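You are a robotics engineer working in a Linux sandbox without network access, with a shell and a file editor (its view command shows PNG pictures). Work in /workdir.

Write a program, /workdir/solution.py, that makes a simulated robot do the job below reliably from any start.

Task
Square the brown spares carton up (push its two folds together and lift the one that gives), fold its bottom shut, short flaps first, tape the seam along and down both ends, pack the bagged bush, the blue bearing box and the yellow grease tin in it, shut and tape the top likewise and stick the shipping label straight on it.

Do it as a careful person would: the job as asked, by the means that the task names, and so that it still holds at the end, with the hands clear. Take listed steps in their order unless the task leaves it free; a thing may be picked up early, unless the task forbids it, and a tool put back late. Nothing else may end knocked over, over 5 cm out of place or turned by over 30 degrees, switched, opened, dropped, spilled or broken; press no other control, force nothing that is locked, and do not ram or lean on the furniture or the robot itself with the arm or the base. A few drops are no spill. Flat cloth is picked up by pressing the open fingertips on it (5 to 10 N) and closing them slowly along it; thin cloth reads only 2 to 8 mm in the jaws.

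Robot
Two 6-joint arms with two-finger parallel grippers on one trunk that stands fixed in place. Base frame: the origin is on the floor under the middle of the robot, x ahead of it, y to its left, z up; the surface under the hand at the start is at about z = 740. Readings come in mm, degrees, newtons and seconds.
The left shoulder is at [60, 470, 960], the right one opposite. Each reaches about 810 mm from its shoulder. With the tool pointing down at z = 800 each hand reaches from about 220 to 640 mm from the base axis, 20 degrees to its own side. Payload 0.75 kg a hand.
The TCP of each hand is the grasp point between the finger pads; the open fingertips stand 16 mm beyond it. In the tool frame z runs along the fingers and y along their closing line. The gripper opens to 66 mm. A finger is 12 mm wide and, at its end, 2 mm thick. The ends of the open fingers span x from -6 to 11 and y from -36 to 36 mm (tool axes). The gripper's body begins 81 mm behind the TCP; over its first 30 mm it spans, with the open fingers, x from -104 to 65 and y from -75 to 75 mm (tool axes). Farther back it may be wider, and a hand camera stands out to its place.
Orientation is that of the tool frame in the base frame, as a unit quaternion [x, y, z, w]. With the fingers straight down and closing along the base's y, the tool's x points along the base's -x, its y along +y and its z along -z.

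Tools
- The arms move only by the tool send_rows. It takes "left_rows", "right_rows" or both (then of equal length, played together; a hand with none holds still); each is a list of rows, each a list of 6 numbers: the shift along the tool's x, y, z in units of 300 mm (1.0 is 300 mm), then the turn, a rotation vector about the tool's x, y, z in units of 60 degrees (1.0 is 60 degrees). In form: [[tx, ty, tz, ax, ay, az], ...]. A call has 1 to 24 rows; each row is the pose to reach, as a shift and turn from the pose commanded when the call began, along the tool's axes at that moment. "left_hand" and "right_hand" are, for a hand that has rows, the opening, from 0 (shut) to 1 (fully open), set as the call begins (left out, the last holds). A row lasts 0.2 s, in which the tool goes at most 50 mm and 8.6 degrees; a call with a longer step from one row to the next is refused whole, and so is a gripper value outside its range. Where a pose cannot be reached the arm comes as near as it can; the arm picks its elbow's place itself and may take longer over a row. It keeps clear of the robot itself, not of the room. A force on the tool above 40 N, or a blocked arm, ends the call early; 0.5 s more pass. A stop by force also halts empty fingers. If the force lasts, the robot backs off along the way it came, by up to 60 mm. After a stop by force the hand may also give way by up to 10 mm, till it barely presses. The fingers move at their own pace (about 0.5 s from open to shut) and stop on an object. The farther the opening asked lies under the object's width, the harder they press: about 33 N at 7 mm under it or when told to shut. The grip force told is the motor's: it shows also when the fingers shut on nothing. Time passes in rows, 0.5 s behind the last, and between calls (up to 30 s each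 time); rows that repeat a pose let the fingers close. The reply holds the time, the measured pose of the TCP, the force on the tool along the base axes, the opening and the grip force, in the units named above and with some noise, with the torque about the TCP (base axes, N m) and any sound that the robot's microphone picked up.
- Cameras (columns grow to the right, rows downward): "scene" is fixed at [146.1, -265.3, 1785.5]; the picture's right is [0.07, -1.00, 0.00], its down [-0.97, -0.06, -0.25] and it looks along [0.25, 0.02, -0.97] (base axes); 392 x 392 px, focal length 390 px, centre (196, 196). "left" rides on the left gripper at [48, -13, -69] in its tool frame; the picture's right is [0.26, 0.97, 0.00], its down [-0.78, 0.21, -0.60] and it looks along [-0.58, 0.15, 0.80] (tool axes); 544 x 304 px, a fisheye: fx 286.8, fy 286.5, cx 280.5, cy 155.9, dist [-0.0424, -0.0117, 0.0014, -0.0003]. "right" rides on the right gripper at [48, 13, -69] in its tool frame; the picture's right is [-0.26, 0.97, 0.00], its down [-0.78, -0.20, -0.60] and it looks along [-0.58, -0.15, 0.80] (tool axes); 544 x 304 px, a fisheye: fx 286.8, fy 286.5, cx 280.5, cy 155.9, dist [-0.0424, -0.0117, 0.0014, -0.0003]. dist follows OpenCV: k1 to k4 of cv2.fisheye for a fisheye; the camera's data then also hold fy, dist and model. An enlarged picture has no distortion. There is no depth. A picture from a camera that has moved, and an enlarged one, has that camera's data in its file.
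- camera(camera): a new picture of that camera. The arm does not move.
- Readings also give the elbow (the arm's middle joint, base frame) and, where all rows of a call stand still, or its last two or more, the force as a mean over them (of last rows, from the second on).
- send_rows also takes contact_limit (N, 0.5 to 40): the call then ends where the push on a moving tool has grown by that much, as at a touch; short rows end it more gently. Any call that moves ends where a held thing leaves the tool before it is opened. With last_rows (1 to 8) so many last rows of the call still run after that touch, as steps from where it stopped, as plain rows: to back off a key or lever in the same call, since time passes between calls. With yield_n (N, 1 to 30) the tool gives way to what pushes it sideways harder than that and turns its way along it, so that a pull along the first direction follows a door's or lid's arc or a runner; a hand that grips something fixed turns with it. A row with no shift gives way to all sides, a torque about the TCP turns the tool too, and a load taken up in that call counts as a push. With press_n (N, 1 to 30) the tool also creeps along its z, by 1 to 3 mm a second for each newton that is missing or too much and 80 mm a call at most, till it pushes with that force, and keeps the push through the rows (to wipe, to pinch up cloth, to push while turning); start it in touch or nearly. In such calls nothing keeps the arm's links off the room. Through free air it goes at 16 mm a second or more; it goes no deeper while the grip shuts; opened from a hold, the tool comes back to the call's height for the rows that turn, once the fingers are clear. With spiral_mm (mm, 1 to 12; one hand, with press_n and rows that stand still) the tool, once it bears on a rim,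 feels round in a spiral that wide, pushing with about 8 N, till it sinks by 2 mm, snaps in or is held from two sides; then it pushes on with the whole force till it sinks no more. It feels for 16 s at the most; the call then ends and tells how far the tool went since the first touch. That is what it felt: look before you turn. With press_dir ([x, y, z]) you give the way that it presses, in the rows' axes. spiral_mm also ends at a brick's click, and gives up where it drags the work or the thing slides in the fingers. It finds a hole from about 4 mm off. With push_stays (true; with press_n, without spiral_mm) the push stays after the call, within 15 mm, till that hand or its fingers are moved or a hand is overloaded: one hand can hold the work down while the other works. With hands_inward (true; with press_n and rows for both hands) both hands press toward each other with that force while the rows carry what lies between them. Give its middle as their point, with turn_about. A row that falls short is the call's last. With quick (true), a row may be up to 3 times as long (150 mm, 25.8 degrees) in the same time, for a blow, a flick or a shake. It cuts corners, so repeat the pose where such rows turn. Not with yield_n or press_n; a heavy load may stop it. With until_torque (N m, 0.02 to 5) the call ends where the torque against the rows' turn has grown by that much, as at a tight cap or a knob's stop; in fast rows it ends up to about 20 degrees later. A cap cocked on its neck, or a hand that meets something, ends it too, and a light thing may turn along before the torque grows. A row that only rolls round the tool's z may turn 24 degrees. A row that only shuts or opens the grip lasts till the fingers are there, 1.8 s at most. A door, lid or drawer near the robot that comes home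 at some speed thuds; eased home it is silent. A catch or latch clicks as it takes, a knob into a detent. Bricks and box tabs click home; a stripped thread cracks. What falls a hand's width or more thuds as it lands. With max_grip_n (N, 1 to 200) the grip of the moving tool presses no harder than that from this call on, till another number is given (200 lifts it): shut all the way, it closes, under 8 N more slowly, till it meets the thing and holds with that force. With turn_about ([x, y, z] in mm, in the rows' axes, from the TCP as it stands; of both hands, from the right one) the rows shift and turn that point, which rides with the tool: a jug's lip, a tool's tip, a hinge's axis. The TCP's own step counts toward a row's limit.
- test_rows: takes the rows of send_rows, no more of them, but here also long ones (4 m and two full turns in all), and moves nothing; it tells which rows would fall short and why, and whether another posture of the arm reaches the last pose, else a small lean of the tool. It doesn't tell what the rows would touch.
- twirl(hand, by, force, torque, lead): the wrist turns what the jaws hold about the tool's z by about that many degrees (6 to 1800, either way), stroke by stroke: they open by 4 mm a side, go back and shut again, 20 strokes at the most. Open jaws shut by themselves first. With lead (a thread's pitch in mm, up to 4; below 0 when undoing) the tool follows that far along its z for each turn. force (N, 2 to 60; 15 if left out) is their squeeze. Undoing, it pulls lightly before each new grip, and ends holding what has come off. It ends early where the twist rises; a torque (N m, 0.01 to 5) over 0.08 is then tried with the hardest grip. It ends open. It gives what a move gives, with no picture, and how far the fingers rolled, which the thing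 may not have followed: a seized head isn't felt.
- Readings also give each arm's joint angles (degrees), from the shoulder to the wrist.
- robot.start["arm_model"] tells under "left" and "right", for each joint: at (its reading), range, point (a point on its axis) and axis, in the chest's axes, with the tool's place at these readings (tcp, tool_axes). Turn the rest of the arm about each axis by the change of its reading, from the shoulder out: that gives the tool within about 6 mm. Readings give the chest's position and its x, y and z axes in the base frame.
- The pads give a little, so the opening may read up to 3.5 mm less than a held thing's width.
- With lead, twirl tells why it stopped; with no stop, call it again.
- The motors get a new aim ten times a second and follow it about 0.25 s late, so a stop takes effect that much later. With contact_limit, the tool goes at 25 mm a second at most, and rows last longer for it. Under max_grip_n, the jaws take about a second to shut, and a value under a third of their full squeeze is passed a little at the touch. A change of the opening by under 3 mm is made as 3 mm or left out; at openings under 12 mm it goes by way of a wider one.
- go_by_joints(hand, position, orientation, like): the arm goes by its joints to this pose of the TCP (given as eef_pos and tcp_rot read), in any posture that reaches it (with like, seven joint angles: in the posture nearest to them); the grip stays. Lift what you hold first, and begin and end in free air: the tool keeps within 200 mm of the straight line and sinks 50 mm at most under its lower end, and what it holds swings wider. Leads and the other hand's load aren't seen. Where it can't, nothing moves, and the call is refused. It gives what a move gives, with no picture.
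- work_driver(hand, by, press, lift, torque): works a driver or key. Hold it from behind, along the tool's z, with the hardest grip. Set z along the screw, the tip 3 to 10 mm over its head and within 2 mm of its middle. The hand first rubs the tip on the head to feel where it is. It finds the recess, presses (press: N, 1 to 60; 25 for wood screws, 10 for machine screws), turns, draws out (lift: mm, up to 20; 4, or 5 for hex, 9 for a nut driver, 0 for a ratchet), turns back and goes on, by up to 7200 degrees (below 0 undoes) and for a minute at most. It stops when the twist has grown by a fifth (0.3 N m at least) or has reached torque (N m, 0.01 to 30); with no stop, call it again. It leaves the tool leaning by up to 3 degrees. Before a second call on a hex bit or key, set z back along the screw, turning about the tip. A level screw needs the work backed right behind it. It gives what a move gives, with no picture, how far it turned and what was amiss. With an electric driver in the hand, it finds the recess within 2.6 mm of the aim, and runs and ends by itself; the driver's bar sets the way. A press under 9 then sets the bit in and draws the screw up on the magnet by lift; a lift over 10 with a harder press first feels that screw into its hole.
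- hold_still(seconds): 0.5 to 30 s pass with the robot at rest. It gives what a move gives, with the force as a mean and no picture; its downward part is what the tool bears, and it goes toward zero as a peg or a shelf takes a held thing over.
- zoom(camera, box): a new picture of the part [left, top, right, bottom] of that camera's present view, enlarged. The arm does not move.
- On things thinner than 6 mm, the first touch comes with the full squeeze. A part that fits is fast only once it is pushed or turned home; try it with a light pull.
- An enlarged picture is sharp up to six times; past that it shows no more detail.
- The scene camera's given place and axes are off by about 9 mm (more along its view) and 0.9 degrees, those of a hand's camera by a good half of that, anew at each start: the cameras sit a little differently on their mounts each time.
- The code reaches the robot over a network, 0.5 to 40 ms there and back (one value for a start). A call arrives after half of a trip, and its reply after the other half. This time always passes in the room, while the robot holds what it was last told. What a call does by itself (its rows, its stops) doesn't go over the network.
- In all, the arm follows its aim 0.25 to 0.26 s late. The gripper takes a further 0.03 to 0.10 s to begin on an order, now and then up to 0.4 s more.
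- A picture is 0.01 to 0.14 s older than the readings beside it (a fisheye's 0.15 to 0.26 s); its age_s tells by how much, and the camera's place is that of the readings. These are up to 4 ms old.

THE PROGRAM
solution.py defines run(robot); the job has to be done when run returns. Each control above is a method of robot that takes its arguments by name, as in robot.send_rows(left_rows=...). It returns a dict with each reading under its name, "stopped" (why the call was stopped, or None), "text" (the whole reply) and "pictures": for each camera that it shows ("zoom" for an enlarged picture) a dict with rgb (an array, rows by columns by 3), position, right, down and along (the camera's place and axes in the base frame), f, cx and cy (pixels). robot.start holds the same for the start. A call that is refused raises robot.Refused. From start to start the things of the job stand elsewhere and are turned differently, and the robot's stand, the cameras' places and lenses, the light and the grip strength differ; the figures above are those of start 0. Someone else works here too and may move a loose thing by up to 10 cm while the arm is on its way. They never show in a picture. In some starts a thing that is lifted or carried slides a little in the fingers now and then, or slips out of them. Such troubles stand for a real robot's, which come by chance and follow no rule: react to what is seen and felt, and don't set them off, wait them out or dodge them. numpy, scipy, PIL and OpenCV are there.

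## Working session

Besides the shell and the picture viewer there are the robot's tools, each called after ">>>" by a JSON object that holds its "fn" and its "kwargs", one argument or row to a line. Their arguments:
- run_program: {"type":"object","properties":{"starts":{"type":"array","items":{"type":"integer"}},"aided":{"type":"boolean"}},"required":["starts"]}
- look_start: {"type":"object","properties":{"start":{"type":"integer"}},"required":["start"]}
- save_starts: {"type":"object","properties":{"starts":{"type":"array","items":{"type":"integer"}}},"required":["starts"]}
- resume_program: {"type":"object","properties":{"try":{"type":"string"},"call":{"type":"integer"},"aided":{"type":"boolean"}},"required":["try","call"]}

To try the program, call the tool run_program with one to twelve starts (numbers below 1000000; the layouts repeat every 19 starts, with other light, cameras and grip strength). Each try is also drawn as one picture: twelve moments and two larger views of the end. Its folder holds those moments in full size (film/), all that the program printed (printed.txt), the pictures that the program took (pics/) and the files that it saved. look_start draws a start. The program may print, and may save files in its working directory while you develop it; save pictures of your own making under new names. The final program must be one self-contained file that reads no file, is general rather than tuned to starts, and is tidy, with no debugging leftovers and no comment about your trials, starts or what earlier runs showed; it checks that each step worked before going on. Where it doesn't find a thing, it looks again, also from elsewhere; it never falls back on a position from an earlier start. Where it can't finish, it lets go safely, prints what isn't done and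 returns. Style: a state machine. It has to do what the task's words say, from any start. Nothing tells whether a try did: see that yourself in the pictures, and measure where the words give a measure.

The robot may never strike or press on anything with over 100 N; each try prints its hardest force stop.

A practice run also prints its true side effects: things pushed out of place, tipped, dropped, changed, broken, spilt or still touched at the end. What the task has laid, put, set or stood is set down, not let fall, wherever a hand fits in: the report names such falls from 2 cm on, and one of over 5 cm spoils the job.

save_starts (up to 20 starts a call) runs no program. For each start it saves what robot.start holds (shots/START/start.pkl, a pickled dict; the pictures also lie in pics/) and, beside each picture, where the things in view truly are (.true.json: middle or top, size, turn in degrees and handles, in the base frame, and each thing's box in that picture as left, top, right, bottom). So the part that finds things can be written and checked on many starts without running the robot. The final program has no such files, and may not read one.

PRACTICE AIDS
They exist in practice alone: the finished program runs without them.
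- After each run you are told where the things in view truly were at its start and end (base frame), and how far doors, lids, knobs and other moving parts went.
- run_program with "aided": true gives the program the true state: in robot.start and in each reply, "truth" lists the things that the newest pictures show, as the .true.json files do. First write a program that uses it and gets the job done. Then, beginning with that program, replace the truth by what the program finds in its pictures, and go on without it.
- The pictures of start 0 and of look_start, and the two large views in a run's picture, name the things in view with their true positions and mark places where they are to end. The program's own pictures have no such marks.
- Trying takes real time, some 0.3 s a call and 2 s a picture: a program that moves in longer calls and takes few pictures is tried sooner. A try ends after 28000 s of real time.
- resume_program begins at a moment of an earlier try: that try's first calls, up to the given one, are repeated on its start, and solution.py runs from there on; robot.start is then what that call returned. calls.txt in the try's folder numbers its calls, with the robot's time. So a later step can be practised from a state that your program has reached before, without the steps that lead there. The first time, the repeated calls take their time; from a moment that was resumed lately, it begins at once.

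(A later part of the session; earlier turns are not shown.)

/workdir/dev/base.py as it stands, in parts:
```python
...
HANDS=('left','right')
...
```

View /workdir/tmp/a.png

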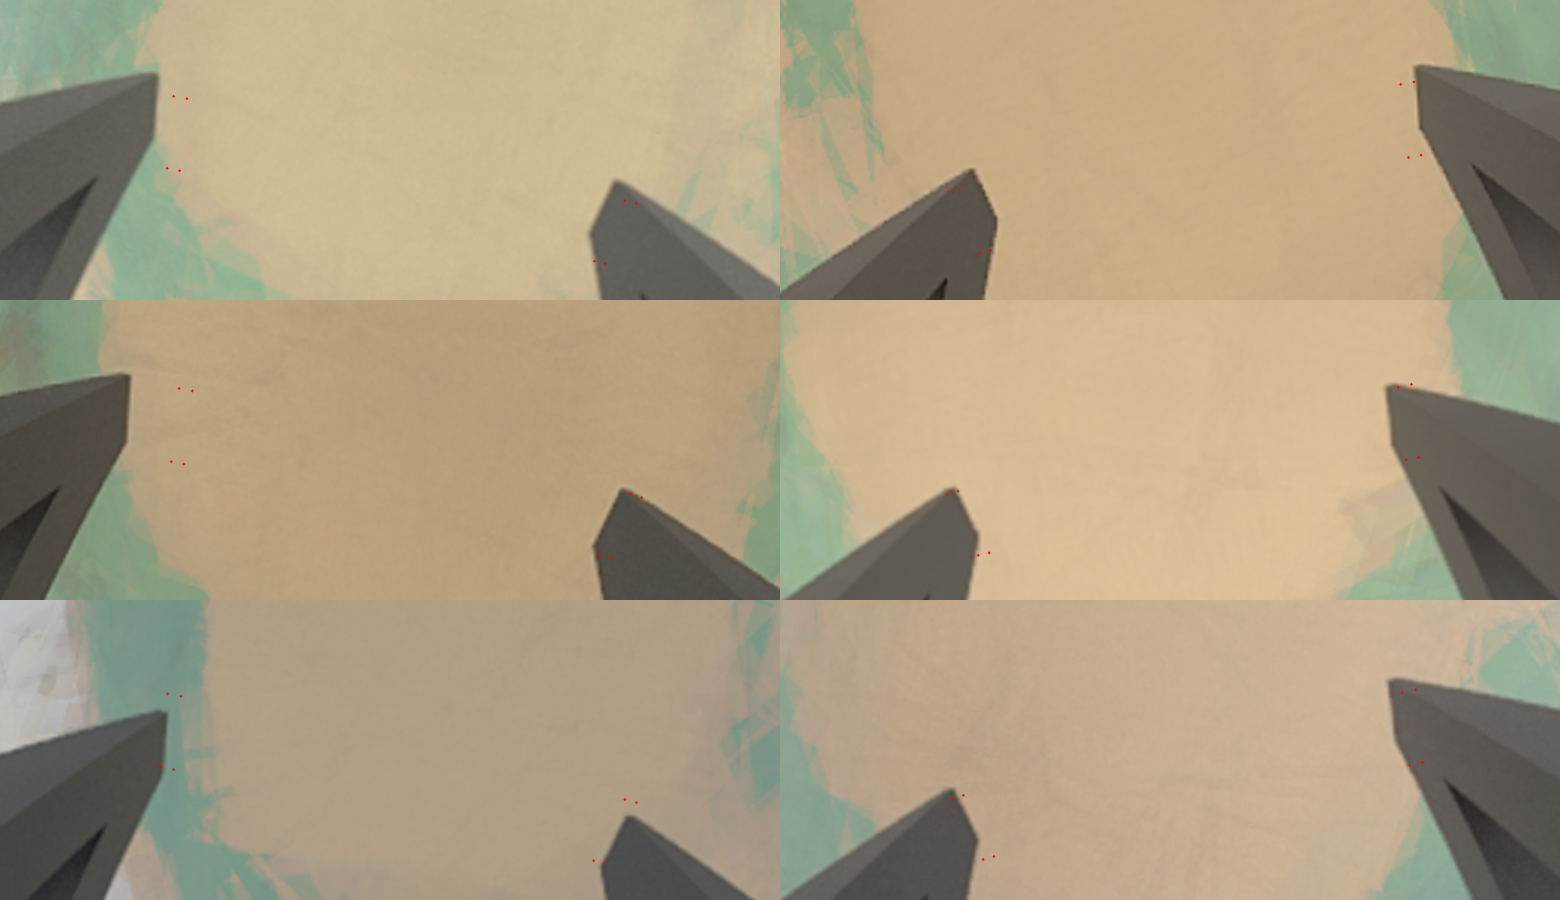

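```bash
cd /workdir; ls; ls dev runs; wc -l dev/*.py; cat dev/base.py
```

```text
__pycache__
dev
pics
runs
shots
solution.py
start0
tmp
dev:
base.py
e1.py
e2.py
e3.py
e4.py
grid.py
known.py
mk.sh
mont.py
rep.sh
t1.py
t2.py
t3.py
t4.py
t5.py
t6.py
t7.py
t8.py
vis.py

runs:
002_start0
003_start7
004_start7
005_start10
005_start13
005_start7
006_start13
007_start13
008_start13
008_start7
  207 dev/base.py
   23 dev/e1.py
   19 dev/e2.py
   28 dev/e3.py
   26 dev/e4.py
   16 dev/grid.py
   22 dev/known.py
   19 dev/mont.py
   11 dev/t1.py
   25 dev/t2.py
    7 dev/t3.py
   24 dev/t4.py
   32 dev/t5.py
   24 dev/t6.py
   15 dev/t7.py
   18 dev/t8.py
   54 dev/vis.py
  570 total
import time, pickle
import numpy as np, cv2
from scipy.spatial.transform import Rotation as Rot
np.set_printoptions(precision=1, suppress=True, linewidth=200)
HANDS=('left','right')
LOG=open('log.txt','w') if __name__!='base' else None
def say(*a):
    print(*a,file=LOG,flush=True)
def unit(v):
    v=np.asarray(v,float); return v/np.linalg.norm(v)
def rot(axis,deg):
    return Rot.from_rotvec(unit(axis)*np.radians(deg)).as_matrix()
def rz(d): return rot([0,0,1],d)
def ry(d): return rot([0,1,0],d)
def rx(d): return rot([1,0,0],d)
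DOWN=np.diag([-1.,1.,-1.])
def frame(z,y=None,x=None):
    z=unit(z)
    if y is not None:
        x=unit(np.cross(y,z))
    else:
        x=unit(np.asarray(x,float)-z*np.dot(x,z))
    return np.column_stack([x,np.cross(z,x),z])
def V(*a): return np.array(a,float)
def rvec(R): return np.degrees(Rot.from_matrix(R).as_rotvec())
def rmat(v): return Rot.from_rotvec(np.radians(v)).as_matrix()
SH={'left':V(60,470,960),'right':V(60,-470,960)}
LIM=np.array([[-175,175],[-104,70],[2,178],[-175,175],[-105,126],[-175,175]],float)
L1=305.9; A1=11.23; L2=300.; L3=199.7
def fk(h,q):
    s=-1 if h=='left' else 1
    R1=rz(s*q[0]); el=SH[h]+R1@ry(q[1]+A1)@V(0,0,L1)
    R3=R1@ry(q[1]+q[2]); w=el+R3@V(0,0,L2)
    R=R3@rz(s*q[3])@ry(q[4])@rz(s*q[5])
    return w+R[:,2]*L3,R,el,w
def ik(h,p,R):
    s=-1 if h=='left' else 1
    w=p-R[:,2]*L3-SH[h]
    d=np.linalg.norm(w)
    if d>L1+L2-0.5 or d<30: return []
    az=np.degrees(np.arctan2(w[1],w[0])); el=np.degrees(np.arctan2(np.hypot(w[0],w[1]),w[2]))
    a=np.degrees(np.arccos((L1**2+d*d-L2**2)/(2*L1*d))); b=np.degrees(np.arccos((L2**2+d*d-L1**2)/(2*L2*d)))
    q2=el-a-A1; q3=el+b-q2
    M=(rz(az)@ry(q2+q3)).T@R
    q5=np.degrees(np.arccos(np.clip(M[2,2],-1,1)))
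    q4=np.degrees(np.arctan2(M[1,2],M[0,2])); q6=np.degrees(np.arctan2(M[2,1],-M[2,0]))
    wr=lambda x:(x+180)%360-180
    return [V(s*az,q2,q3,s*q4,q5,s*q6),V(s*az,q2,q3,wr(s*q4+180),-q5,wr(s*q6+180))]
def margin(q): return float(np.min(np.minimum(q-LIM[:,0],LIM[:,1]-q)))

FRICTION=V(0.08,0.74,0.42,0.16,0.2,0.16)
def sag(q):
    s=np.sin(np.radians([q[1]+A1,q[1]+q[2]])); t=fk('right',np.r_[0,q[1:]])[1][0,2]
    return V(0,1.1*s[0]+0.42*s[1]+0.4*t,0.38*s[1]+0.35*t,0,0,0)
KP=V(84,280,230,60,96,12)
def jac(h,q):
    s=-1 if h=='left' else 1
    p,R,el,w=fk(h,q); R1=rz(s*q[0]); R3=R1@ry(q[1]+q[2])
    ax=np.array([V(0,0,s),R1[:,1],R1[:,1],s*R3[:,2],(R3@rz(s*q[3]))[:,1],s*R[:,2]])
    return np.hstack([np.cross(ax,p-np.array([SH[h],SH[h],el,w,w,w]))/1000,ax]).T
def give(h,q,w):
    return np.degrees(jac(h,q).T@w/KP)
class Stuck(Exception): pass
class Arm:
    def __init__(s,h,q):
        s.h=h; s.dq=np.zeros(6); s.shift=np.zeros(3); s.cam=np.zeros(6)
        s.read=q; s.goal=q.copy(); s.sent=q-0; s.way=np.zeros(6); s.trim=np.zeros(6); s.push=np.zeros(6)
    def at(s,q):
        p,R,_,_=fk(s.h,q+s.dq); return p+s.shift,R
    def solve(s,p,R,near=None):
        S=[q-s.dq for q in ik(s.h,p-s.shift,R)]
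        if near is None: S=[q for q in S if q[4]>0]
        else: S.sort(key=lambda q:np.abs(q-near).sum())
        return S[0] if S and margin(S[0])>1.5 else None
    @property
    def pose(s): return s.at(s.read)
    @property
    def aim(s): return s.at(s.goal)
RAW=[]
class Rig:
    def __init__(s,robot):
        s.robot=robot; s.r=robot.start; s.n=0
        s.arm={h:Arm(h,s.q(h)) for h in HANDS}; s.scene=robot.start['pictures']['scene']; s.fix=np.zeros(6); s.truth=None
    def __getstate__(s):
        d=dict(s.__dict__); d.pop('robot'); d['r']={k:v for k,v in s.r.items() if k not in('pictures','truth')}; d['scene']={k:v for k,v in s.scene.items() if k!='rgb'}; return d
    def save(s,name):
        pickle.dump(s,open('ck_'+name+'.pkl','wb')); say('CHECKPOINT',name,'call',s.n)
    def q(s,h): return np.delete(V(*s.r[h+'_joint angles']),2)
    def pose(s,h): return s.arm[h].pose
    def took(s,r):
        s.r={**s.r,**r}; s.n+=1
        for h in HANDS:
            A=s.arm[h]; A.read=s.q(h)
            RAW.append((s.n,h,A.sent.copy(),A.read.copy(),np.r_[s.r[h+'_force'],s.r[h+'_torque']],r.get('stopped')))
        return r
    def show(s,tag='',hands=HANDS):
        for h in hands:
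            p,R=s.arm[h].pose; c,C=s.arm[h].aim
            say(f'#{s.n} {tag} {h[0]} p',p.round(),'e',p-c,rvec(R@C.T),'F',s.r[h+'_force'],'w',s.r[h+'_grip_width'],'q',s.q(h).round().astype(int))
    def move(s,left=None,right=None,lh=None,rh=None,step=40,turn=7,**kw):
        ways={h:w for h,w in (('left',left),('right',right)) if w is not None}
        for h in ways:
            if isinstance(ways[h],tuple): ways[h]=[ways[h]]
        n=max(len(w) for w in ways.values())
        for h in ways: ways[h]=[s.arm[h].aim]+list(ways[h])+[ways[h][-1]]*(n-len(ways[h]))
        Q={h:[s.arm[h].goal] for h in ways}
        for i in range(n):
            k=1
            for h,w in ways.items():
                k=max(k,int(np.ceil(np.linalg.norm(w[i+1][0]-w[i][0])/step)),int(np.ceil(np.linalg.norm(rvec(w[i][1].T@w[i+1][1]))/turn)))
            for h,w in ways.items():
                v=rvec(w[i][1].T@w[i+1][1])
                for j in range(1,k+1):
                    p,R=w[i][0]+(w[i+1][0]-w[i][0])*j/k,w[i][1]@rmat(v*j/k)
                    q=s.arm[h].solve(p,R,Q[h][-1])
                    if q is None: raise Stuck(f'{h} cannot reach {p} {R[:,2]*100} {ik(h,p,R)}')
                    Q[h].append(q)
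        return s.play({h:Q[h][1:] for h in Q},lh,rh,**kw)
    def play(s,Q,lh=None,rh=None,lf=None,rf=None,**kw):
        N=len(next(iter(Q.values())))
        W={}
        for h,f in (('left',lf),('right',rf)):
            w=s.arm[h].push if f is None else np.r_[f,0,0,0][:6]
            W[h]=np.linspace(s.arm[h].push,w,N+1)[1:]
        for a in range(0,N,24):
            args=dict(kw)
            for h in Q:
                A=s.arm[h]; c,C,_,_=fk(h,A.sent); rows=[]
                for q,A.push in zip(Q[h][a:a+24],W[h][a:]):
                    A.way=np.clip(A.way+(q-A.goal)*2,-1,1); A.goal=q
                    A.sent=np.clip(q-sag(q)+A.way*FRICTION+A.trim+give(h,q,A.push),LIM[:,0]+.3,LIM[:,1]-.3)
                    p,R,_,_=fk(h,A.sent)
                    rows.append([float(x) for x in np.r_[C.T@(p-c)/300,rvec(C.T@R)/60]])
                args[h+'_rows']=rows
            if lh is not None: args['left_hand']=lh
            if rh is not None: args['right_hand']=rh
            r=s.took(s.robot.send_rows(**args))
            if r['stopped']:
                say('STOP',s.n,r['stopped'])
                for h in Q:
                    A=s.arm[h]; A.goal=A.read.copy(); A.sent=A.read.copy(); A.way*=0; A.push=np.zeros(6)
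                return r
        return r
    def joints(s,h,p,R,near=None):
        A=s.arm[h]; q=A.solve(p,R,near)
        if q is None: raise Stuck(f'{h} cannot reach {p} {ik(h,p,R)}')
        way=np.clip((q-A.goal)*2,-1,1); sent=q-sag(q)+way*FRICTION
        p,R,_,_=fk(h,sent)
        r=s.took(s.robot.go_by_joints(hand=h,position=[float(x) for x in p],orientation=[float(x) for x in Rot.from_matrix(R).as_quat()],like=[float(x) for x in np.insert(sent,2,0)]))
        A.goal,A.sent,A.way,A.push=q,sent,way,np.zeros(6)
        return r
    def grip(s,h,v,n=3,**kw):
        return s.play({h:[s.arm[h].goal]*n},**{h[0]+'h':v},**kw)
    def place(s,c,P):
        if c=='scene': return moved(P,s.fix)
        A=s.arm[c]; p0,R0,_,_=fk(c,A.read); p1,R1=A.pose; Q=dict(P)
        Q['position']=p1+R1@(R0.T@(P['position']-p0)+A.cam[:3])
        for k in ('right','down','along'): Q[k]=R1@rmat(A.cam[3:])@R0.T@P[k]
        return Q
    def keep(s,p,name):
        if name: cv2.imwrite(name+'.png',p['rgb'][:,:,::-1]); pickle.dump((p,s.truth,{h:s.pose(h) for h in HANDS}),open(name+'.pkl','wb'))
        return p
    def cam(s,c,name=None):
        r=s.robot.camera(camera=c); s.n+=1; s.truth=r.get('truth')
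        return s.keep(s.place(c,r['pictures'][c]),name)
    def zoom(s,c,box,name=None):
        r=s.robot.zoom(camera=c,box=[float(b) for b in box]); s.n+=1; s.truth=r.get('truth')
        return s.keep(s.place(c,r['pictures']['zoom']),name)
    def look(s,at,size,name=None):
        P=moved(s.scene,s.fix)
        u=project(P,V(*at)); d=np.dot(V(*at)-P['position'],P['along']); k=size/2*P['f']/d
        k=min(k,195)
        u=np.clip(u,k,392-k)
        return s.zoom('scene',[u[0]-k,u[1]-k,u[0]+k,u[1]+k],name)
    def tr(s,tag=''):
        out=[]
        for t in sorted(s.truth or [],key=lambda t:t['name']):
            n=t['name'].replace('brown spares ','').replace('carton ','')
            if 'now' in t: out.append(''.join(w[0] for w in n.split())+f"={t['now']:.0f}")
            elif n in('carton',) or 'tape' in n: out.append(f"{n}@{V(*t['centre']).astype(int)} y{t.get('yaw')} t{t.get('tilt')}")
        say('   TRUTH',tag,' '.join(out))
def tip(t,R): return (V(*t)-R[:,2]*16,R)
def project(P,X):
    d=np.asarray(X,float)-P['position']
    x,y,z=d@P['right'],d@P['down'],d@P['along']
    if 'dist' in P:
        r=np.hypot(x,y)+1e-9; th=np.arctan2(r,z); k=P['dist']
        td=th*(1+k[0]*th**2+k[1]*th**4+k[2]*th**6+k[3]*th**8)
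        return np.stack([P['cx']+P['f']*td*x/r,P['cy']+P['fy']*td*y/r],-1)
    return np.stack([P['cx']+P['f']*x/z,P['cy']+P['f']*y/z],-1)
def ray(P,u):
    u=np.asarray(u,float)
    x=(u[...,0]-P['cx'])/P['f']; y=(u[...,1]-P['cy'])/P.get('fy',P['f']); z=np.ones_like(x)
    if 'dist' in P:
        td=np.hypot(x,y)+1e-9; th=td.copy(); k=P['dist']
        for _ in range(8): th=td/(1+k[0]*th**2+k[1]*th**4+k[2]*th**6+k[3]*th**8)
        x,y,z=x/td*np.sin(th),y/td*np.sin(th),np.cos(th)
    d=x[...,None]*P['right']+y[...,None]*P['down']+z[...,None]*P['along']
    return d/np.linalg.norm(d,axis=-1,keepdims=True)
def onplane(P,u,z):
    d=ray(P,u); return P['position']+d*((z-P['position'][2])/d[...,2])[...,None]
CAM={'left':(V(48,-13,-69),unit([-.58,.15,.8])),'right':(V(48,13,-69),unit([-.58,-.15,.8]))}
def aim(h,target,direction,dist,y):
    """pose whose camera looks at target along direction"""
    c,a=CAM[h]
    R=frame(direction,y=y)@frame(a,y=[0,1,0]).T
    return V(*target)-unit(direction)*dist-R@c,R
```

```bash
cd /workdir; cat dev/vis.py dev/known.py dev/e4.py dev/mk.sh dev/rep.sh dev/mont.py
```

```text
from scipy.optimize import least_squares
from scipy import ndimage as ndi
TH=3.7; FLAP=86.
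def panels(phi=90.,top=(0,0,0,0),bottom=(0,0,0,0),faces=(0.,TH),flaps=True):
    """quads of the carton in its own frame; sides in the order left, back, right, front"""
    e=170*V(-np.cos(np.radians(phi)),np.sin(np.radians(phi)),0)
    A=V(120,0,0)-e/2; B=V(-120,0,0)-e/2; c=[A,A+e,B+e,B]; Z=V(0,0,1); out=[]
    for i in range(4):
        a,b=c[i],c[(i+1)%4]; u=unit(b-a); n=np.cross(u,Z); h=(46.8,50.8)[i%2]
        for f in faces:
            out.append([a+n*f-Z*h,b+n*f-Z*h,b+n*f+Z*h,a+n*f+Z*h])
            for s,ang in ((1,top[i]),(-1,bottom[i])):
                co,si=np.cos(np.radians(ang)),np.sin(np.radians(ang))
                d=s*Z*co-n*si; m=n*co+s*Z*si
                o=n*TH/2+s*Z*h+m*(f-TH/2); p,q=a+3*u+o,b-3*u+o
                out.append([p,q,q+d*FLAP,p+d*FLAP])
    return np.array(out)
def outside(rays,quads):
    """angle by which each ray misses the union of the quads (seen from the origin); below 0 inside"""
    n=np.cross(quads,np.roll(quads,-1,1)); n/=np.linalg.norm(n,axis=2,keepdims=True)+1e-12
    mid=quads.mean(1); n*=-np.sign(np.einsum('qed,qd->qe',n,mid))[...,None]
    d=(rays@n.reshape(-1,3).T).reshape(len(rays),-1,4).max(2)
    mid=mid/np.linalg.norm(mid,axis=1,keepdims=True)
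    r=np.arccos(np.einsum('qed,qd->qe',quads/np.linalg.norm(quads,axis=2,keepdims=True),mid).min(1).clip(-1,1))
    d=np.maximum(d,np.arccos((rays@mid.T).clip(-1,1))-r)
    return d.min(1)
def chroma(P):
    im=cv2.GaussianBlur(P['rgb'].astype(np.float32),(0,0),0.7)+2
    return np.log(im[...,0]/im[...,1]),np.log(im[...,2]/im[...,1]),im[...,1],im
def classes(P):
    a,b,v,im=chroma(P)
    green=(a<-0.17)&(b<-0.05)&(b>-0.5)&(v>35)
    brown=(a>0.08)&(a<0.45)&(b<-0.22)&(b>-0.68)&(v>50)
    k=np.ones((3,3),np.uint8)
    op=lambda m:cv2.morphologyEx(m.astype(np.uint8),cv2.MORPH_OPEN,k)>0
    return op(brown),op(green),im
def rim(P,inner,outer,score,most=500):
    """pixels where score changes sign between two regions"""
    k=np.ones((7,7),np.uint8)
    near=(cv2.dilate(inner.astype(np.uint8),k)>0)&(cv2.dilate(outer.astype(np.uint8),k)>0)
    pts=[]
    for ax in (0,1):
        nxt=np.roll(score,-1,ax); m=near&(score*nxt<0); m[-1,:]=m[:,-1]=False
        y,x=np.nonzero(m); t=score[m]/(score[m]-nxt[m])
        pts.append(np.c_[x+t*ax,y+t*(1-ax)]+0.5)
    pts=np.vstack(pts)
    return pts[np.random.default_rng(0).permutation(len(pts))[:most]]
def outline(P,most=500):
    br,gr,im=classes(P)
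    return rim(P,br,gr,im[...,0]-0.97*im[...,1],most)
def moved(P,x):
    R=rmat(x[3:6]); Q=dict(P); Q['position']=P['position']+x[:3]
    for k in ('right','down','along'): Q[k]=R@P[k]
    return Q
import base64,traceback,io,sys
KNOWN={7:({'left':([-2.5,-1.2,1.2,7.7,-1.6,1.1],[0.8,3,0,0,0.1,0]),'right':([0.4,-0.5,0.8,-0.8,-1.0,2.5],[-1.7,-2.2,-0.3,0.4,0.2,0])},[0,-18.3,10.2,1.2,0.9,0.2]),
13:({'left':([-0.9,1.2,-1.7,0.7,2.8,-0.2],[-2.9,5.5,6.5,-0.3,0.8,0]),'right':([-0.8,0.1,-0.2,0.8,1,-1.2],[1.6,1.2,-0.9,0.1,-0.2,0])},[-16.5,-31.1,-17.2,0.7,0.4,0.4])}
class U(pickle.Unpickler):
    def find_class(s,m,n): return globals()[n] if n in('Rig','Arm') else super().find_class(m,n)
def begin(robot,start):
    g=Rig.__new__(Rig)
    if CK:
        d=pickle.loads(base64.b64decode(CK)); arms=d.pop('arm'); g.__dict__.update(d); g.robot=robot; g.arm={}
        for h in HANDS: g.arm[h]=Arm.__new__(Arm); g.arm[h].__dict__.update(arms[h])
        return g
    g=Rig(robot); k,f=KNOWN[start]; g.fix=V(*f)
    for h in HANDS: g.arm[h].dq=V(*k[h][0]); g.arm[h].cam=V(*k[h][1])
    return g
def _save(s,name):
    d=s.__getstate__(); d['arm']={h:dict(s.arm[h].__dict__) for h in HANDS}
    pickle.dump(d,open('ck_'+name+'.pkl','wb')); say('CHECKPOINT',name,'call',s.n)
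Rig.save=_save
def run(robot):
    try: main(robot)
    except Exception: say(traceback.format_exc()); print('EXC')
    pickle.dump(RAW,open('raw.pkl','wb'))
def main(robot):
    S=13 if abs(robot.start['left_eef_pos'][0]-333.6)<0.3 else 7
    g=begin(robot,S)
    X=370 if S==13 else 420; A=-25; B=-265; C=-435
    aL,aR=(25,45) if S==13 else (15,15)
    def RL(a): return rx(-a)@rz(-90)@DOWN
    def RR(a): return rx(a)@rz(90)@DOWN
    g.joints('left',*tip((X,A+30,880),RL(15))); g.joints('right',*tip((X,C-20,880),RR(10)))
    g.move(left=tip((X,A+15,765),RL(15)),right=tip((X,C-15,765),RR(10)),lh=0.8,rh=0.8)
    g.move(left=tip((X,A+15,741),RL(15)),right=tip((X,C-15,743),RR(10)),step=10); g.show()
    g.move(left=tip((X,A+6,740),RL(15)),right=tip((X,C-6,742),RR(10)),step=4,lf=V(0,-6,-2),rf=V(0,6,0)); g.show()
    def st(th):
        d=rx(-th)@V(0,-1,0)
        return tip((X,A+6,740),RL(15+(aL-15)*th/18)),tip(V(X,A,742)+d*416,RR(10+(aR-10)*th/18)),d
    W=[st(t) for t in np.linspace(0,18,10)[1:]]; d=W[-1][2]
    g.move(left=[w[0] for w in W],right=[w[1] for w in W],lf=6*d+V(0,0,-2),rf=-6*d); g.show()
    g.look((X,-230,800),640,f's1'); g.tr()
    g.save('lift')
    d0=np.linalg.norm(g.pose('left')[0]-g.pose('right')[0])
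    for F in range(9,40,3):
        g.move(left=[W[-1][0]]*2,right=[W[-1][1]]*2,lf=F*d+V(0,0,-2),rf=-F*d); g.show(F)
        dd=np.linalg.norm(g.pose('left')[0]-g.pose('right')[0]); say(dd-d0)
        if dd<d0-15: break
    g.look((X,-230,800),640,f's2'); g.tr()
    g.cam('left','s3');g.cam('right','s4'); g.tr()
    g.save('gave')
#!/bin/bash
# mk.sh exp.py [checkpoint.pkl]
cd /workdir; cat dev/base.py dev/vis.py dev/known.py > solution.py
if [ -n "$2" ]; then echo "CK='$(base64 -w0 $2)'" >> solution.py; else echo "CK=None" >> solution.py; fi
cat $1 >> solution.py; python3 -m py_compile solution.py
#!/bin/bash
cd /workdir; N=$(ls runs | tail -1 | cut -c1-3); date; for R in runs/${N}_*; do echo == $R; cat $R/log.txt | cut -c1-${CUT:-220}; done; [ -n "$1" ] && python3 dev/mont.py last "$@"
import sys,cv2,numpy as np,glob,os
# usage: mont.py run cols width names...
key=sorted(os.listdir('/workdir/runs'))[-1][:3] if sys.argv[1]=='last' else sys.argv[1]
runs=sorted(glob.glob('/workdir/runs/'+key)) or sorted(glob.glob('/workdir/runs/'+key+'*'))
cols=int(sys.argv[2]); W=int(sys.argv[3])
fs=[]
for run in runs:
    for n in sys.argv[4:]: fs+=sorted(glob.glob(run+'/'+n+'.png'),key=lambda f:[int(t) if t.isdigit() else t for t in __import__('re').split(r'(\d+)',f)])
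ims=[]
for f in fs:
    im=cv2.imread(f); im=cv2.resize(im,(W,int(im.shape[0]*W/im.shape[1])),interpolation=cv2.INTER_CUBIC if W>im.shape[1] else cv2.INTER_AREA)
    cv2.putText(im,(f.split('start')[-1].split('/')[0]+':' if len(runs)>1 else '')+os.path.basename(f)[:-4],(4,16),0,0.55,(255,0,255),2); ims.append(im)
rows=[]
for i in range(0,len(ims),cols):
    r=ims[i:i+cols]; H=max(x.shape[0] for x in r)
    r=[np.vstack([x,np.zeros((H-x.shape[0],W,3),np.uint8)]) for x in r]
    while len(r)<cols: r.append(np.zeros((H,W,3),np.uint8))
    rows.append(np.hstack(r))
cv2.imwrite('/workdir/tmp/a.png',np.vstack(rows)); print(run,len(fs))
```

```bash
cd /workdir; cat dev/t4.py dev/t5.py dev/e2.py dev/e3.py; cat shots/0/pics/*scene*.true.json | head -c 6000; ls shots/0/pics
```

```text
import sys; sys.path.insert(0,'/workdir/dev')
from base import *
exec(open('/workdir/dev/vis.py').read())
RES={}
for s in (7,13,10):
    data,T=pickle.load(open(f'runs/005_start{s}/data.pkl','rb'))
    l=T['brown spares carton left wall']['centre']
    Rc=np.column_stack([[0,1,0],[0,0,1],[1,0,0]]); O=V(l[0],l[1]-120,743.8+2.97)
    Q=panels(2.)@Rc.T+O
    out=[]; ims=[]
    for h,P,r in data:
        u=outline(P); d=ray(P,u)
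        def res(x,k): return np.r_[outside(d@rmat(x[3:]).T,Q-P['position']-x[:3])*P['f'],x[:3]/30*k,x[3:]/4*k]
        x=np.zeros(6)
        for sc,k in ((15,10),(4,3),(1,1),(0.5,0.3)): x=least_squares(res,x,args=(k,),loss='cauchy',f_scale=sc,x_scale=[5,5,5,1,1,1]).x
        e=res(x,0)[:-6]; 
        so=least_squares(res,x,args=(0.05,),loss='cauchy',f_scale=0.5); J=so.jac; cov=np.linalg.inv(J.T@J)*0.3**2*5
        if r is None: print(s,'scene',x,np.median(abs(e))); continue
        p=V(*r[h+'_eef_pos']); R=Rot.from_quat(r[h+'_tcp_rot']).as_matrix(); q=np.delete(V(*r[h+'_joint angles']),2)
        dp=P['position']+x[:3]+rmat(x[3:])@(p-P['position'])-p
        out.append((h,q,p,R,dp,x[3:],P,u,np.mean(abs(e)<1)))
        if s==7: print(h[0],q.round(),'dp',dp,'dr',x[3:],'tool',R.T@x[3:],'%.2f %.2f'%(np.median(abs(e)),np.mean(abs(e)<1)),'sd %.1f'%np.sqrt(np.trace(cov[:3,:3])))
    RES[s]=(out,Q)
pickle.dump(RES,open('tmp/cal.pkl','wb'))
import sys; sys.path.insert(0,'/workdir/dev')
from base import *
RES=pickle.load(open('tmp/cal.pkl','rb'))
def grav(h,q):
    def U(q):
        p,R,el,w=fk(h,q); return 9.81e-3*(0.8*el[2]+0.8*(el[2]+w[2])/2+1.0*(w[2]+R[2,2]*90)-R[2,0]*10)
    return np.array([(U(q+np.eye(6)[i]*0.5)-U(q-np.eye(6)[i]*0.5))*57.3 for i in range(6)])
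for s,(out,Q) in RES.items():
  for h in HANDS:
    D=[o for o in out if o[0]==h and o[8]>0.75]
    G=[grav(h,o[1]) for o in D]
    for model in ('off','off+cam','off+cam+base','off+cam+grav','off+cam+grav+base','off+cam+gain','off+cam+grav+play'):
        def res(x,full=False):
            e=[]
            for (hh,q,p,R,dp,dr,P,u,_),g in zip(D,G):
                dq=x[:6].copy()
                if 'grav' in model: dq-=x[12:18]*g
                if 'play' in model: dq-=x[24:30]*np.tanh(g*10)
                if 'gain' in model: dq+=x[24:30]*(q-V(40,30,70,0,70,0))/100
                p0,R0,_,_=fk(h,q); p1,R1,_,_=fk(h,q+dq)
                if 'cam' in model: p1=p1+R1@x[6:9]; R1=R1@rmat(x[9:12])
                if 'base' in model: p1=SH[h]+rmat(x[21:24])@(p1-SH[h])+x[18:21]; R1=rmat(x[21:24])@R1
                e.append(np.r_[p1-p0-dp,(rvec(R1@R0.T)-dr)*4])
            e=np.array(e)
            if full: return e
            return np.r_[e.ravel(),x*0.1]
        x=least_squares(res,np.zeros(30),loss='soft_l1').x if 'least_squares' in dir() else None
        if x is None:
            from scipy.optimize import least_squares
            x=least_squares(res,np.zeros(30),loss='soft_l1').x
        e=res(x,True)
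        print(s,h[0],len(D),'%-20s'%model,'pos %.1f rot %.2f'%(np.sqrt((e[:,:3]**2).sum(1).mean()),np.sqrt((e[:,3:]**2).sum(1).mean())/4),*[x[i:i+6] for i in range(0,30,6) if abs(x[i:i+6]).max()>0.01])
def run(robot):
    g=Rig(robot)
    g.move(right=(V(400,-450,1000),DOWN),left=(V(350,150,1000),DOWN))
    P=V(340,-97,1100)
    R=frame([0,-1,0],y=[1,0,0])
    g.joints('left',P,R); g.show()
    def shot(n):
        p=g.look(P+V(0,100,0),360,n); pickle.dump((p,g.pose('left')),open(n+'.pkl','wb'))
    shot('g1'); g.grip('left',0); shot('g2'); g.cam('left','c1')
    g.move(left=(P,R@rz(90))); g.show(); shot('g3')
    g.grip('left',1); shot('g4')
    g.move(left=(P,R))
    # squaring
    X=420; A=-25; B=-265+2; 
    RL=rx(-45)@rz(-90)@DOWN; RR=rx(35)@rz(90)@DOWN
    print(ik('left',V(X,A,760),RL),ik('right',V(X,-440,760),RR))
    def tip(t,R): return (t-R[:,2]*16,R)
    g.move(left=tip(V(X,A+20,900),RL),right=tip(V(X,-460,900),RR),lh=0.7,rh=0.7); g.show()
    g.look(V(420,-200,800),700,'s0')
def run(robot):
    g=Rig(robot); rng=np.random.default_rng(1)
    T={t['name']:t for t in robot.start['truth']}
    park={'left':(V(300,450,1050),DOWN),'right':(V(250,-620,1050),DOWN)}
    g.move(**park)
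    data=[]
    p=g.cam('scene'); T.update({t['name']:t for t in g.truth})
    b=T['brown spares carton back wall']; l=T['brown spares carton left wall']
    C=V(*l['centre'])+(V(*b['centre'])-V(*l['centre']))*120/205
    data.append(('scene',g.look(C,560),None))
    for h in HANDS:
        n=0
        while n<22:
            tilt=rng.uniform(0,60); az=rng.uniform(0,360); roll=rng.uniform(-130,130)
            R=rot([np.cos(np.radians(az)),np.sin(np.radians(az)),0],tilt)@rz(roll)@DOWN
            c,a=CAM[h]; d=R@unit(a+V(0.25,0,0.1))
            if d[2]>-0.55: continue
            P=C-d*rng.uniform(280,380)-R@c
            S=ik(h,P,R)
            if not S or margin(S[0])<8 or S[0][4]<12 or P[2]<880 or P[0]<250 or P[0]>540: continue
            w=fk(h,S[0])[3]
            if w[2]<1010 or w[0]<200: continue
            try: g.joints(h,P,R,like=S[0])
            except robot.Refused as e: say('refused',e); continue
            g.move(**{h:[g.cmd[h]]}); g.show()
            data.append((h,g.cam(h),{k:v for k,v in g.r.items() if k not in('pictures','text','truth')})); n+=1
        g.joints(h,*park[h],like=ik(h,*park[h])[0])
    pickle.dump((data,T),open('data.pkl','wb'))
{"time_s": 0.0, "things": [{"name": "brown spares carton", "centre": [386.0, -213.0, 742.0], "size": [240.0, 101.0, 4.0], "yaw": -79.0, "tilt": 0, "foot_top_z": [740.0, 743.0]}, {"name": "bagged bush", "centre": [295.0, 28.0, 760.0], "size": [42.0, 42.0, 40.0], "yaw": -78.0, "tilt": 0, "foot_top_z": [740.0, 780.0], "box": [82, 225, 102, 244]}, {"name": "brown spares carton inside", "top": [343.0, -222.0, 828.0], "size": [228.0, 158.0], "yaw": -79.0}, {"name": "blue bearing box", "centre": [350.0, 136.0, 751.0], "size": [52.0, 52.0, 22.0], "yaw": -157.0, "tilt": 0, "foot_top_z": [740.0, 762.0], "box": [44, 200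, 69, 225]}, {"name": "yellow grease tin", "centre": [474.0, 160.0, 755.0], "size": [50.0, 50.0, 30.0], "yaw": 13.0, "tilt": 0, "foot_top_z": [740.0, 770.0], "box": [42, 157, 64, 178]}, {"name": "shipping label", "centre": [515.0, 11.0, 815.0], "size": [76.0, 114.0, 0.0], "yaw": -75.0, "tilt": 0, "foot_top_z": [814.0, 816.0], "box": [86, 126, 121, 172]}, {"name": "brown spares carton left wall", "centre": [380.0, -179.0, 749.0], "moves": "turns", "axis": [-0.98, -0.19, 0.0], "pivot": [396.0, -262.0, 750.0], "now": 2.0, "shut_open": [90.0, 0.0], "box": [140, 189, 207, 230]}, {"name": "brown spares carton back wall", "centre": [418.0, -380.0, 752.0], "moves": "turns", "axis": [-0.98, -0.19, 0.0], "pivot": [441.0, -498.0, 750.0], "now": 178.0, "shut_open": [90.0, 0.0], "box": [202, 175, 296, 223]}, {"name": "brown spares carton left bottom flap", "centre": [291.0, -196.0, 749.0], "handles": [[262.0, -229.0, 750.0]], "moves": "turns", "axis": [0.19, -0.98, 0.03], "pivot": [334.0, -188.0, 749.0], "now": 0.0, "shut_open": [90.0, 0.0], "box": [145, 221, 210, 262]}, {"name": "brown spares carton front bottom flap", "centre": [294.0, -231.0, 742.0], "handles": [[253.0, -199.0, 742.0]], "moves": "turns", "axis": [-0.19, 0.98, 0.0], "pivot": [337.0, -223.0, 742.0], "now": 0.0, "shut_open": [90.0, 0.0], "box": [148, 223, 237, 263]}, {"name": "brown spares carton left top flap", "centre": [468.0, -162.0, 749.0], "handles": [[502.0, -156.0, 749.0]], "moves": "turns", "axis": [-0.19, 0.98, -0.03], "pivot": [426.0, -170.0, 749.0], "now": 0.0, "shut_open": [90.0, 0.0], "box": [139, 163, 199, 196]}, {"name": "brown spares carton front top flap", "centre": [479.0, -196.0, 742.0], "handles": [[513.0, -189.0, 742.0]], "moves": "turns", "axis": [0.19, -0.98, 0.0], "pivot": [436.0, -204.0, 742.0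], "now": 0.0, "shut_open": [90.0, 0.0]}, {"name": "brown spares carton back bottom flap", "centre": [326.0, -398.0, 752.0], "handles": [[299.0, -443.0, 752.0]], "moves": "turns", "axis": [0.19, -0.98, 0.0], "pivot": [369.0, -390.0, 752.0], "now": 0.0, "shut_open": [90.0, 0.0], "box": [208, 211, 301, 254]}, {"name": "brown spares carton back top flap", "centre": [511.0, -363.0, 752.0], "handles": [[545.0, -356.0, 752.0]], "moves": "turns", "axis": [-0.19, 0.98, 0.0], "pivot": [468.0, -371.0, 752.0], "now": 0.0, "shut_open": [90.0, 0.0], "box": [202, 146, 287, 186]}, {"name": "label feeder", "centre": [540.0, 18.0, 777.0], "size": [120.0, 118.0, 75.0], "yaw": -75.0, "tilt": 0, "foot_top_z": [740.0, 815.0], "box": [77, 116, 132, 170]}, {"name": "carton leaflet", "centre": [740.0, -391.0, 873.0], "size": [420.0, 193.0, 265.0], "yaw": -95.0, "tilt": 0, "foot_top_z": [740.0, 1005.0], "box": [179, 4, 364, 132]}]}000_left.json
000_left.png
000_left.true.json
000_right.json
000_right.png
000_right.true.json
000_scene.json
000_scene.png
000_scene.true.json
```

View /workdir/start0/pics/000_scene.png

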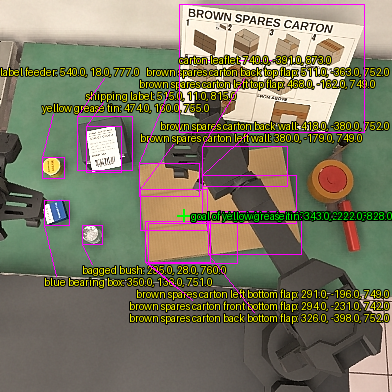

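```bash
cd /workdir; cat dev/t8.py; cat > dev/t9.py <<'E'
import sys; sys.path.insert(0,'/workdir/dev')
from base import *
rows=[]
for s in (7,13,10):
    data,T=pickle.load(open(f'runs/005_start{s}/data.pkl','rb'))
    row=[]
    for h in HANDS:
        ims=np.array([P['rgb'] for hh,P,r in data if hh==h])
        m=np.percentile(ims[:7],70,axis=0).astype(np.uint8)
        row.append(m)
    rows.append(np.hstack(row))
cv2.imwrite('tmp/a.png',np.vstack(rows)[:,:,::-1])
E
python3 dev/t9.py
```

```text
import sys; sys.path.insert(0,'/workdir/dev')
from base import *
rows=[]
for h in HANDS:
    r=[]
    for s in (7,13,10):
        data,T=pickle.load(open(f'runs/005_start{s}/data.pkl','rb'))
        D=[d for d in data if d[0]==h]
        M=np.median([d[1]['rgb'] for d in D],0)[:,:,::-1]
        P=D[0][1]; rd=D[0][2]; p=V(*rd[h+'_eef_pos']); R=Rot.from_quat(rd[h+'_tcp_rot']).as_matrix()
        im=cv2.resize((255*(M/255)**0.6).astype(np.uint8),None,fx=4,fy=4,interpolation=cv2.INTER_CUBIC)
        for sg in (-1,1):
            for x in (-6,6):
                for y in (33,35):
                    u=project(P,p+R@V(x,sg*y,16))*4; cv2.circle(im,(int(u[0]),int(u[1])),2,(0,0,255),-1)
        r.append(im[200:700,450:1750][::1,::1]); print(h,s,R.T@(P['position']-p),P['f'],P['cx'],P['cy'])
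    rows.append(np.vstack(r))
cv2.imwrite('tmp/a.png',cv2.resize(np.hstack(rows),None,fx=0.6,fy=0.6,interpolation=cv2.INTER_AREA))
```

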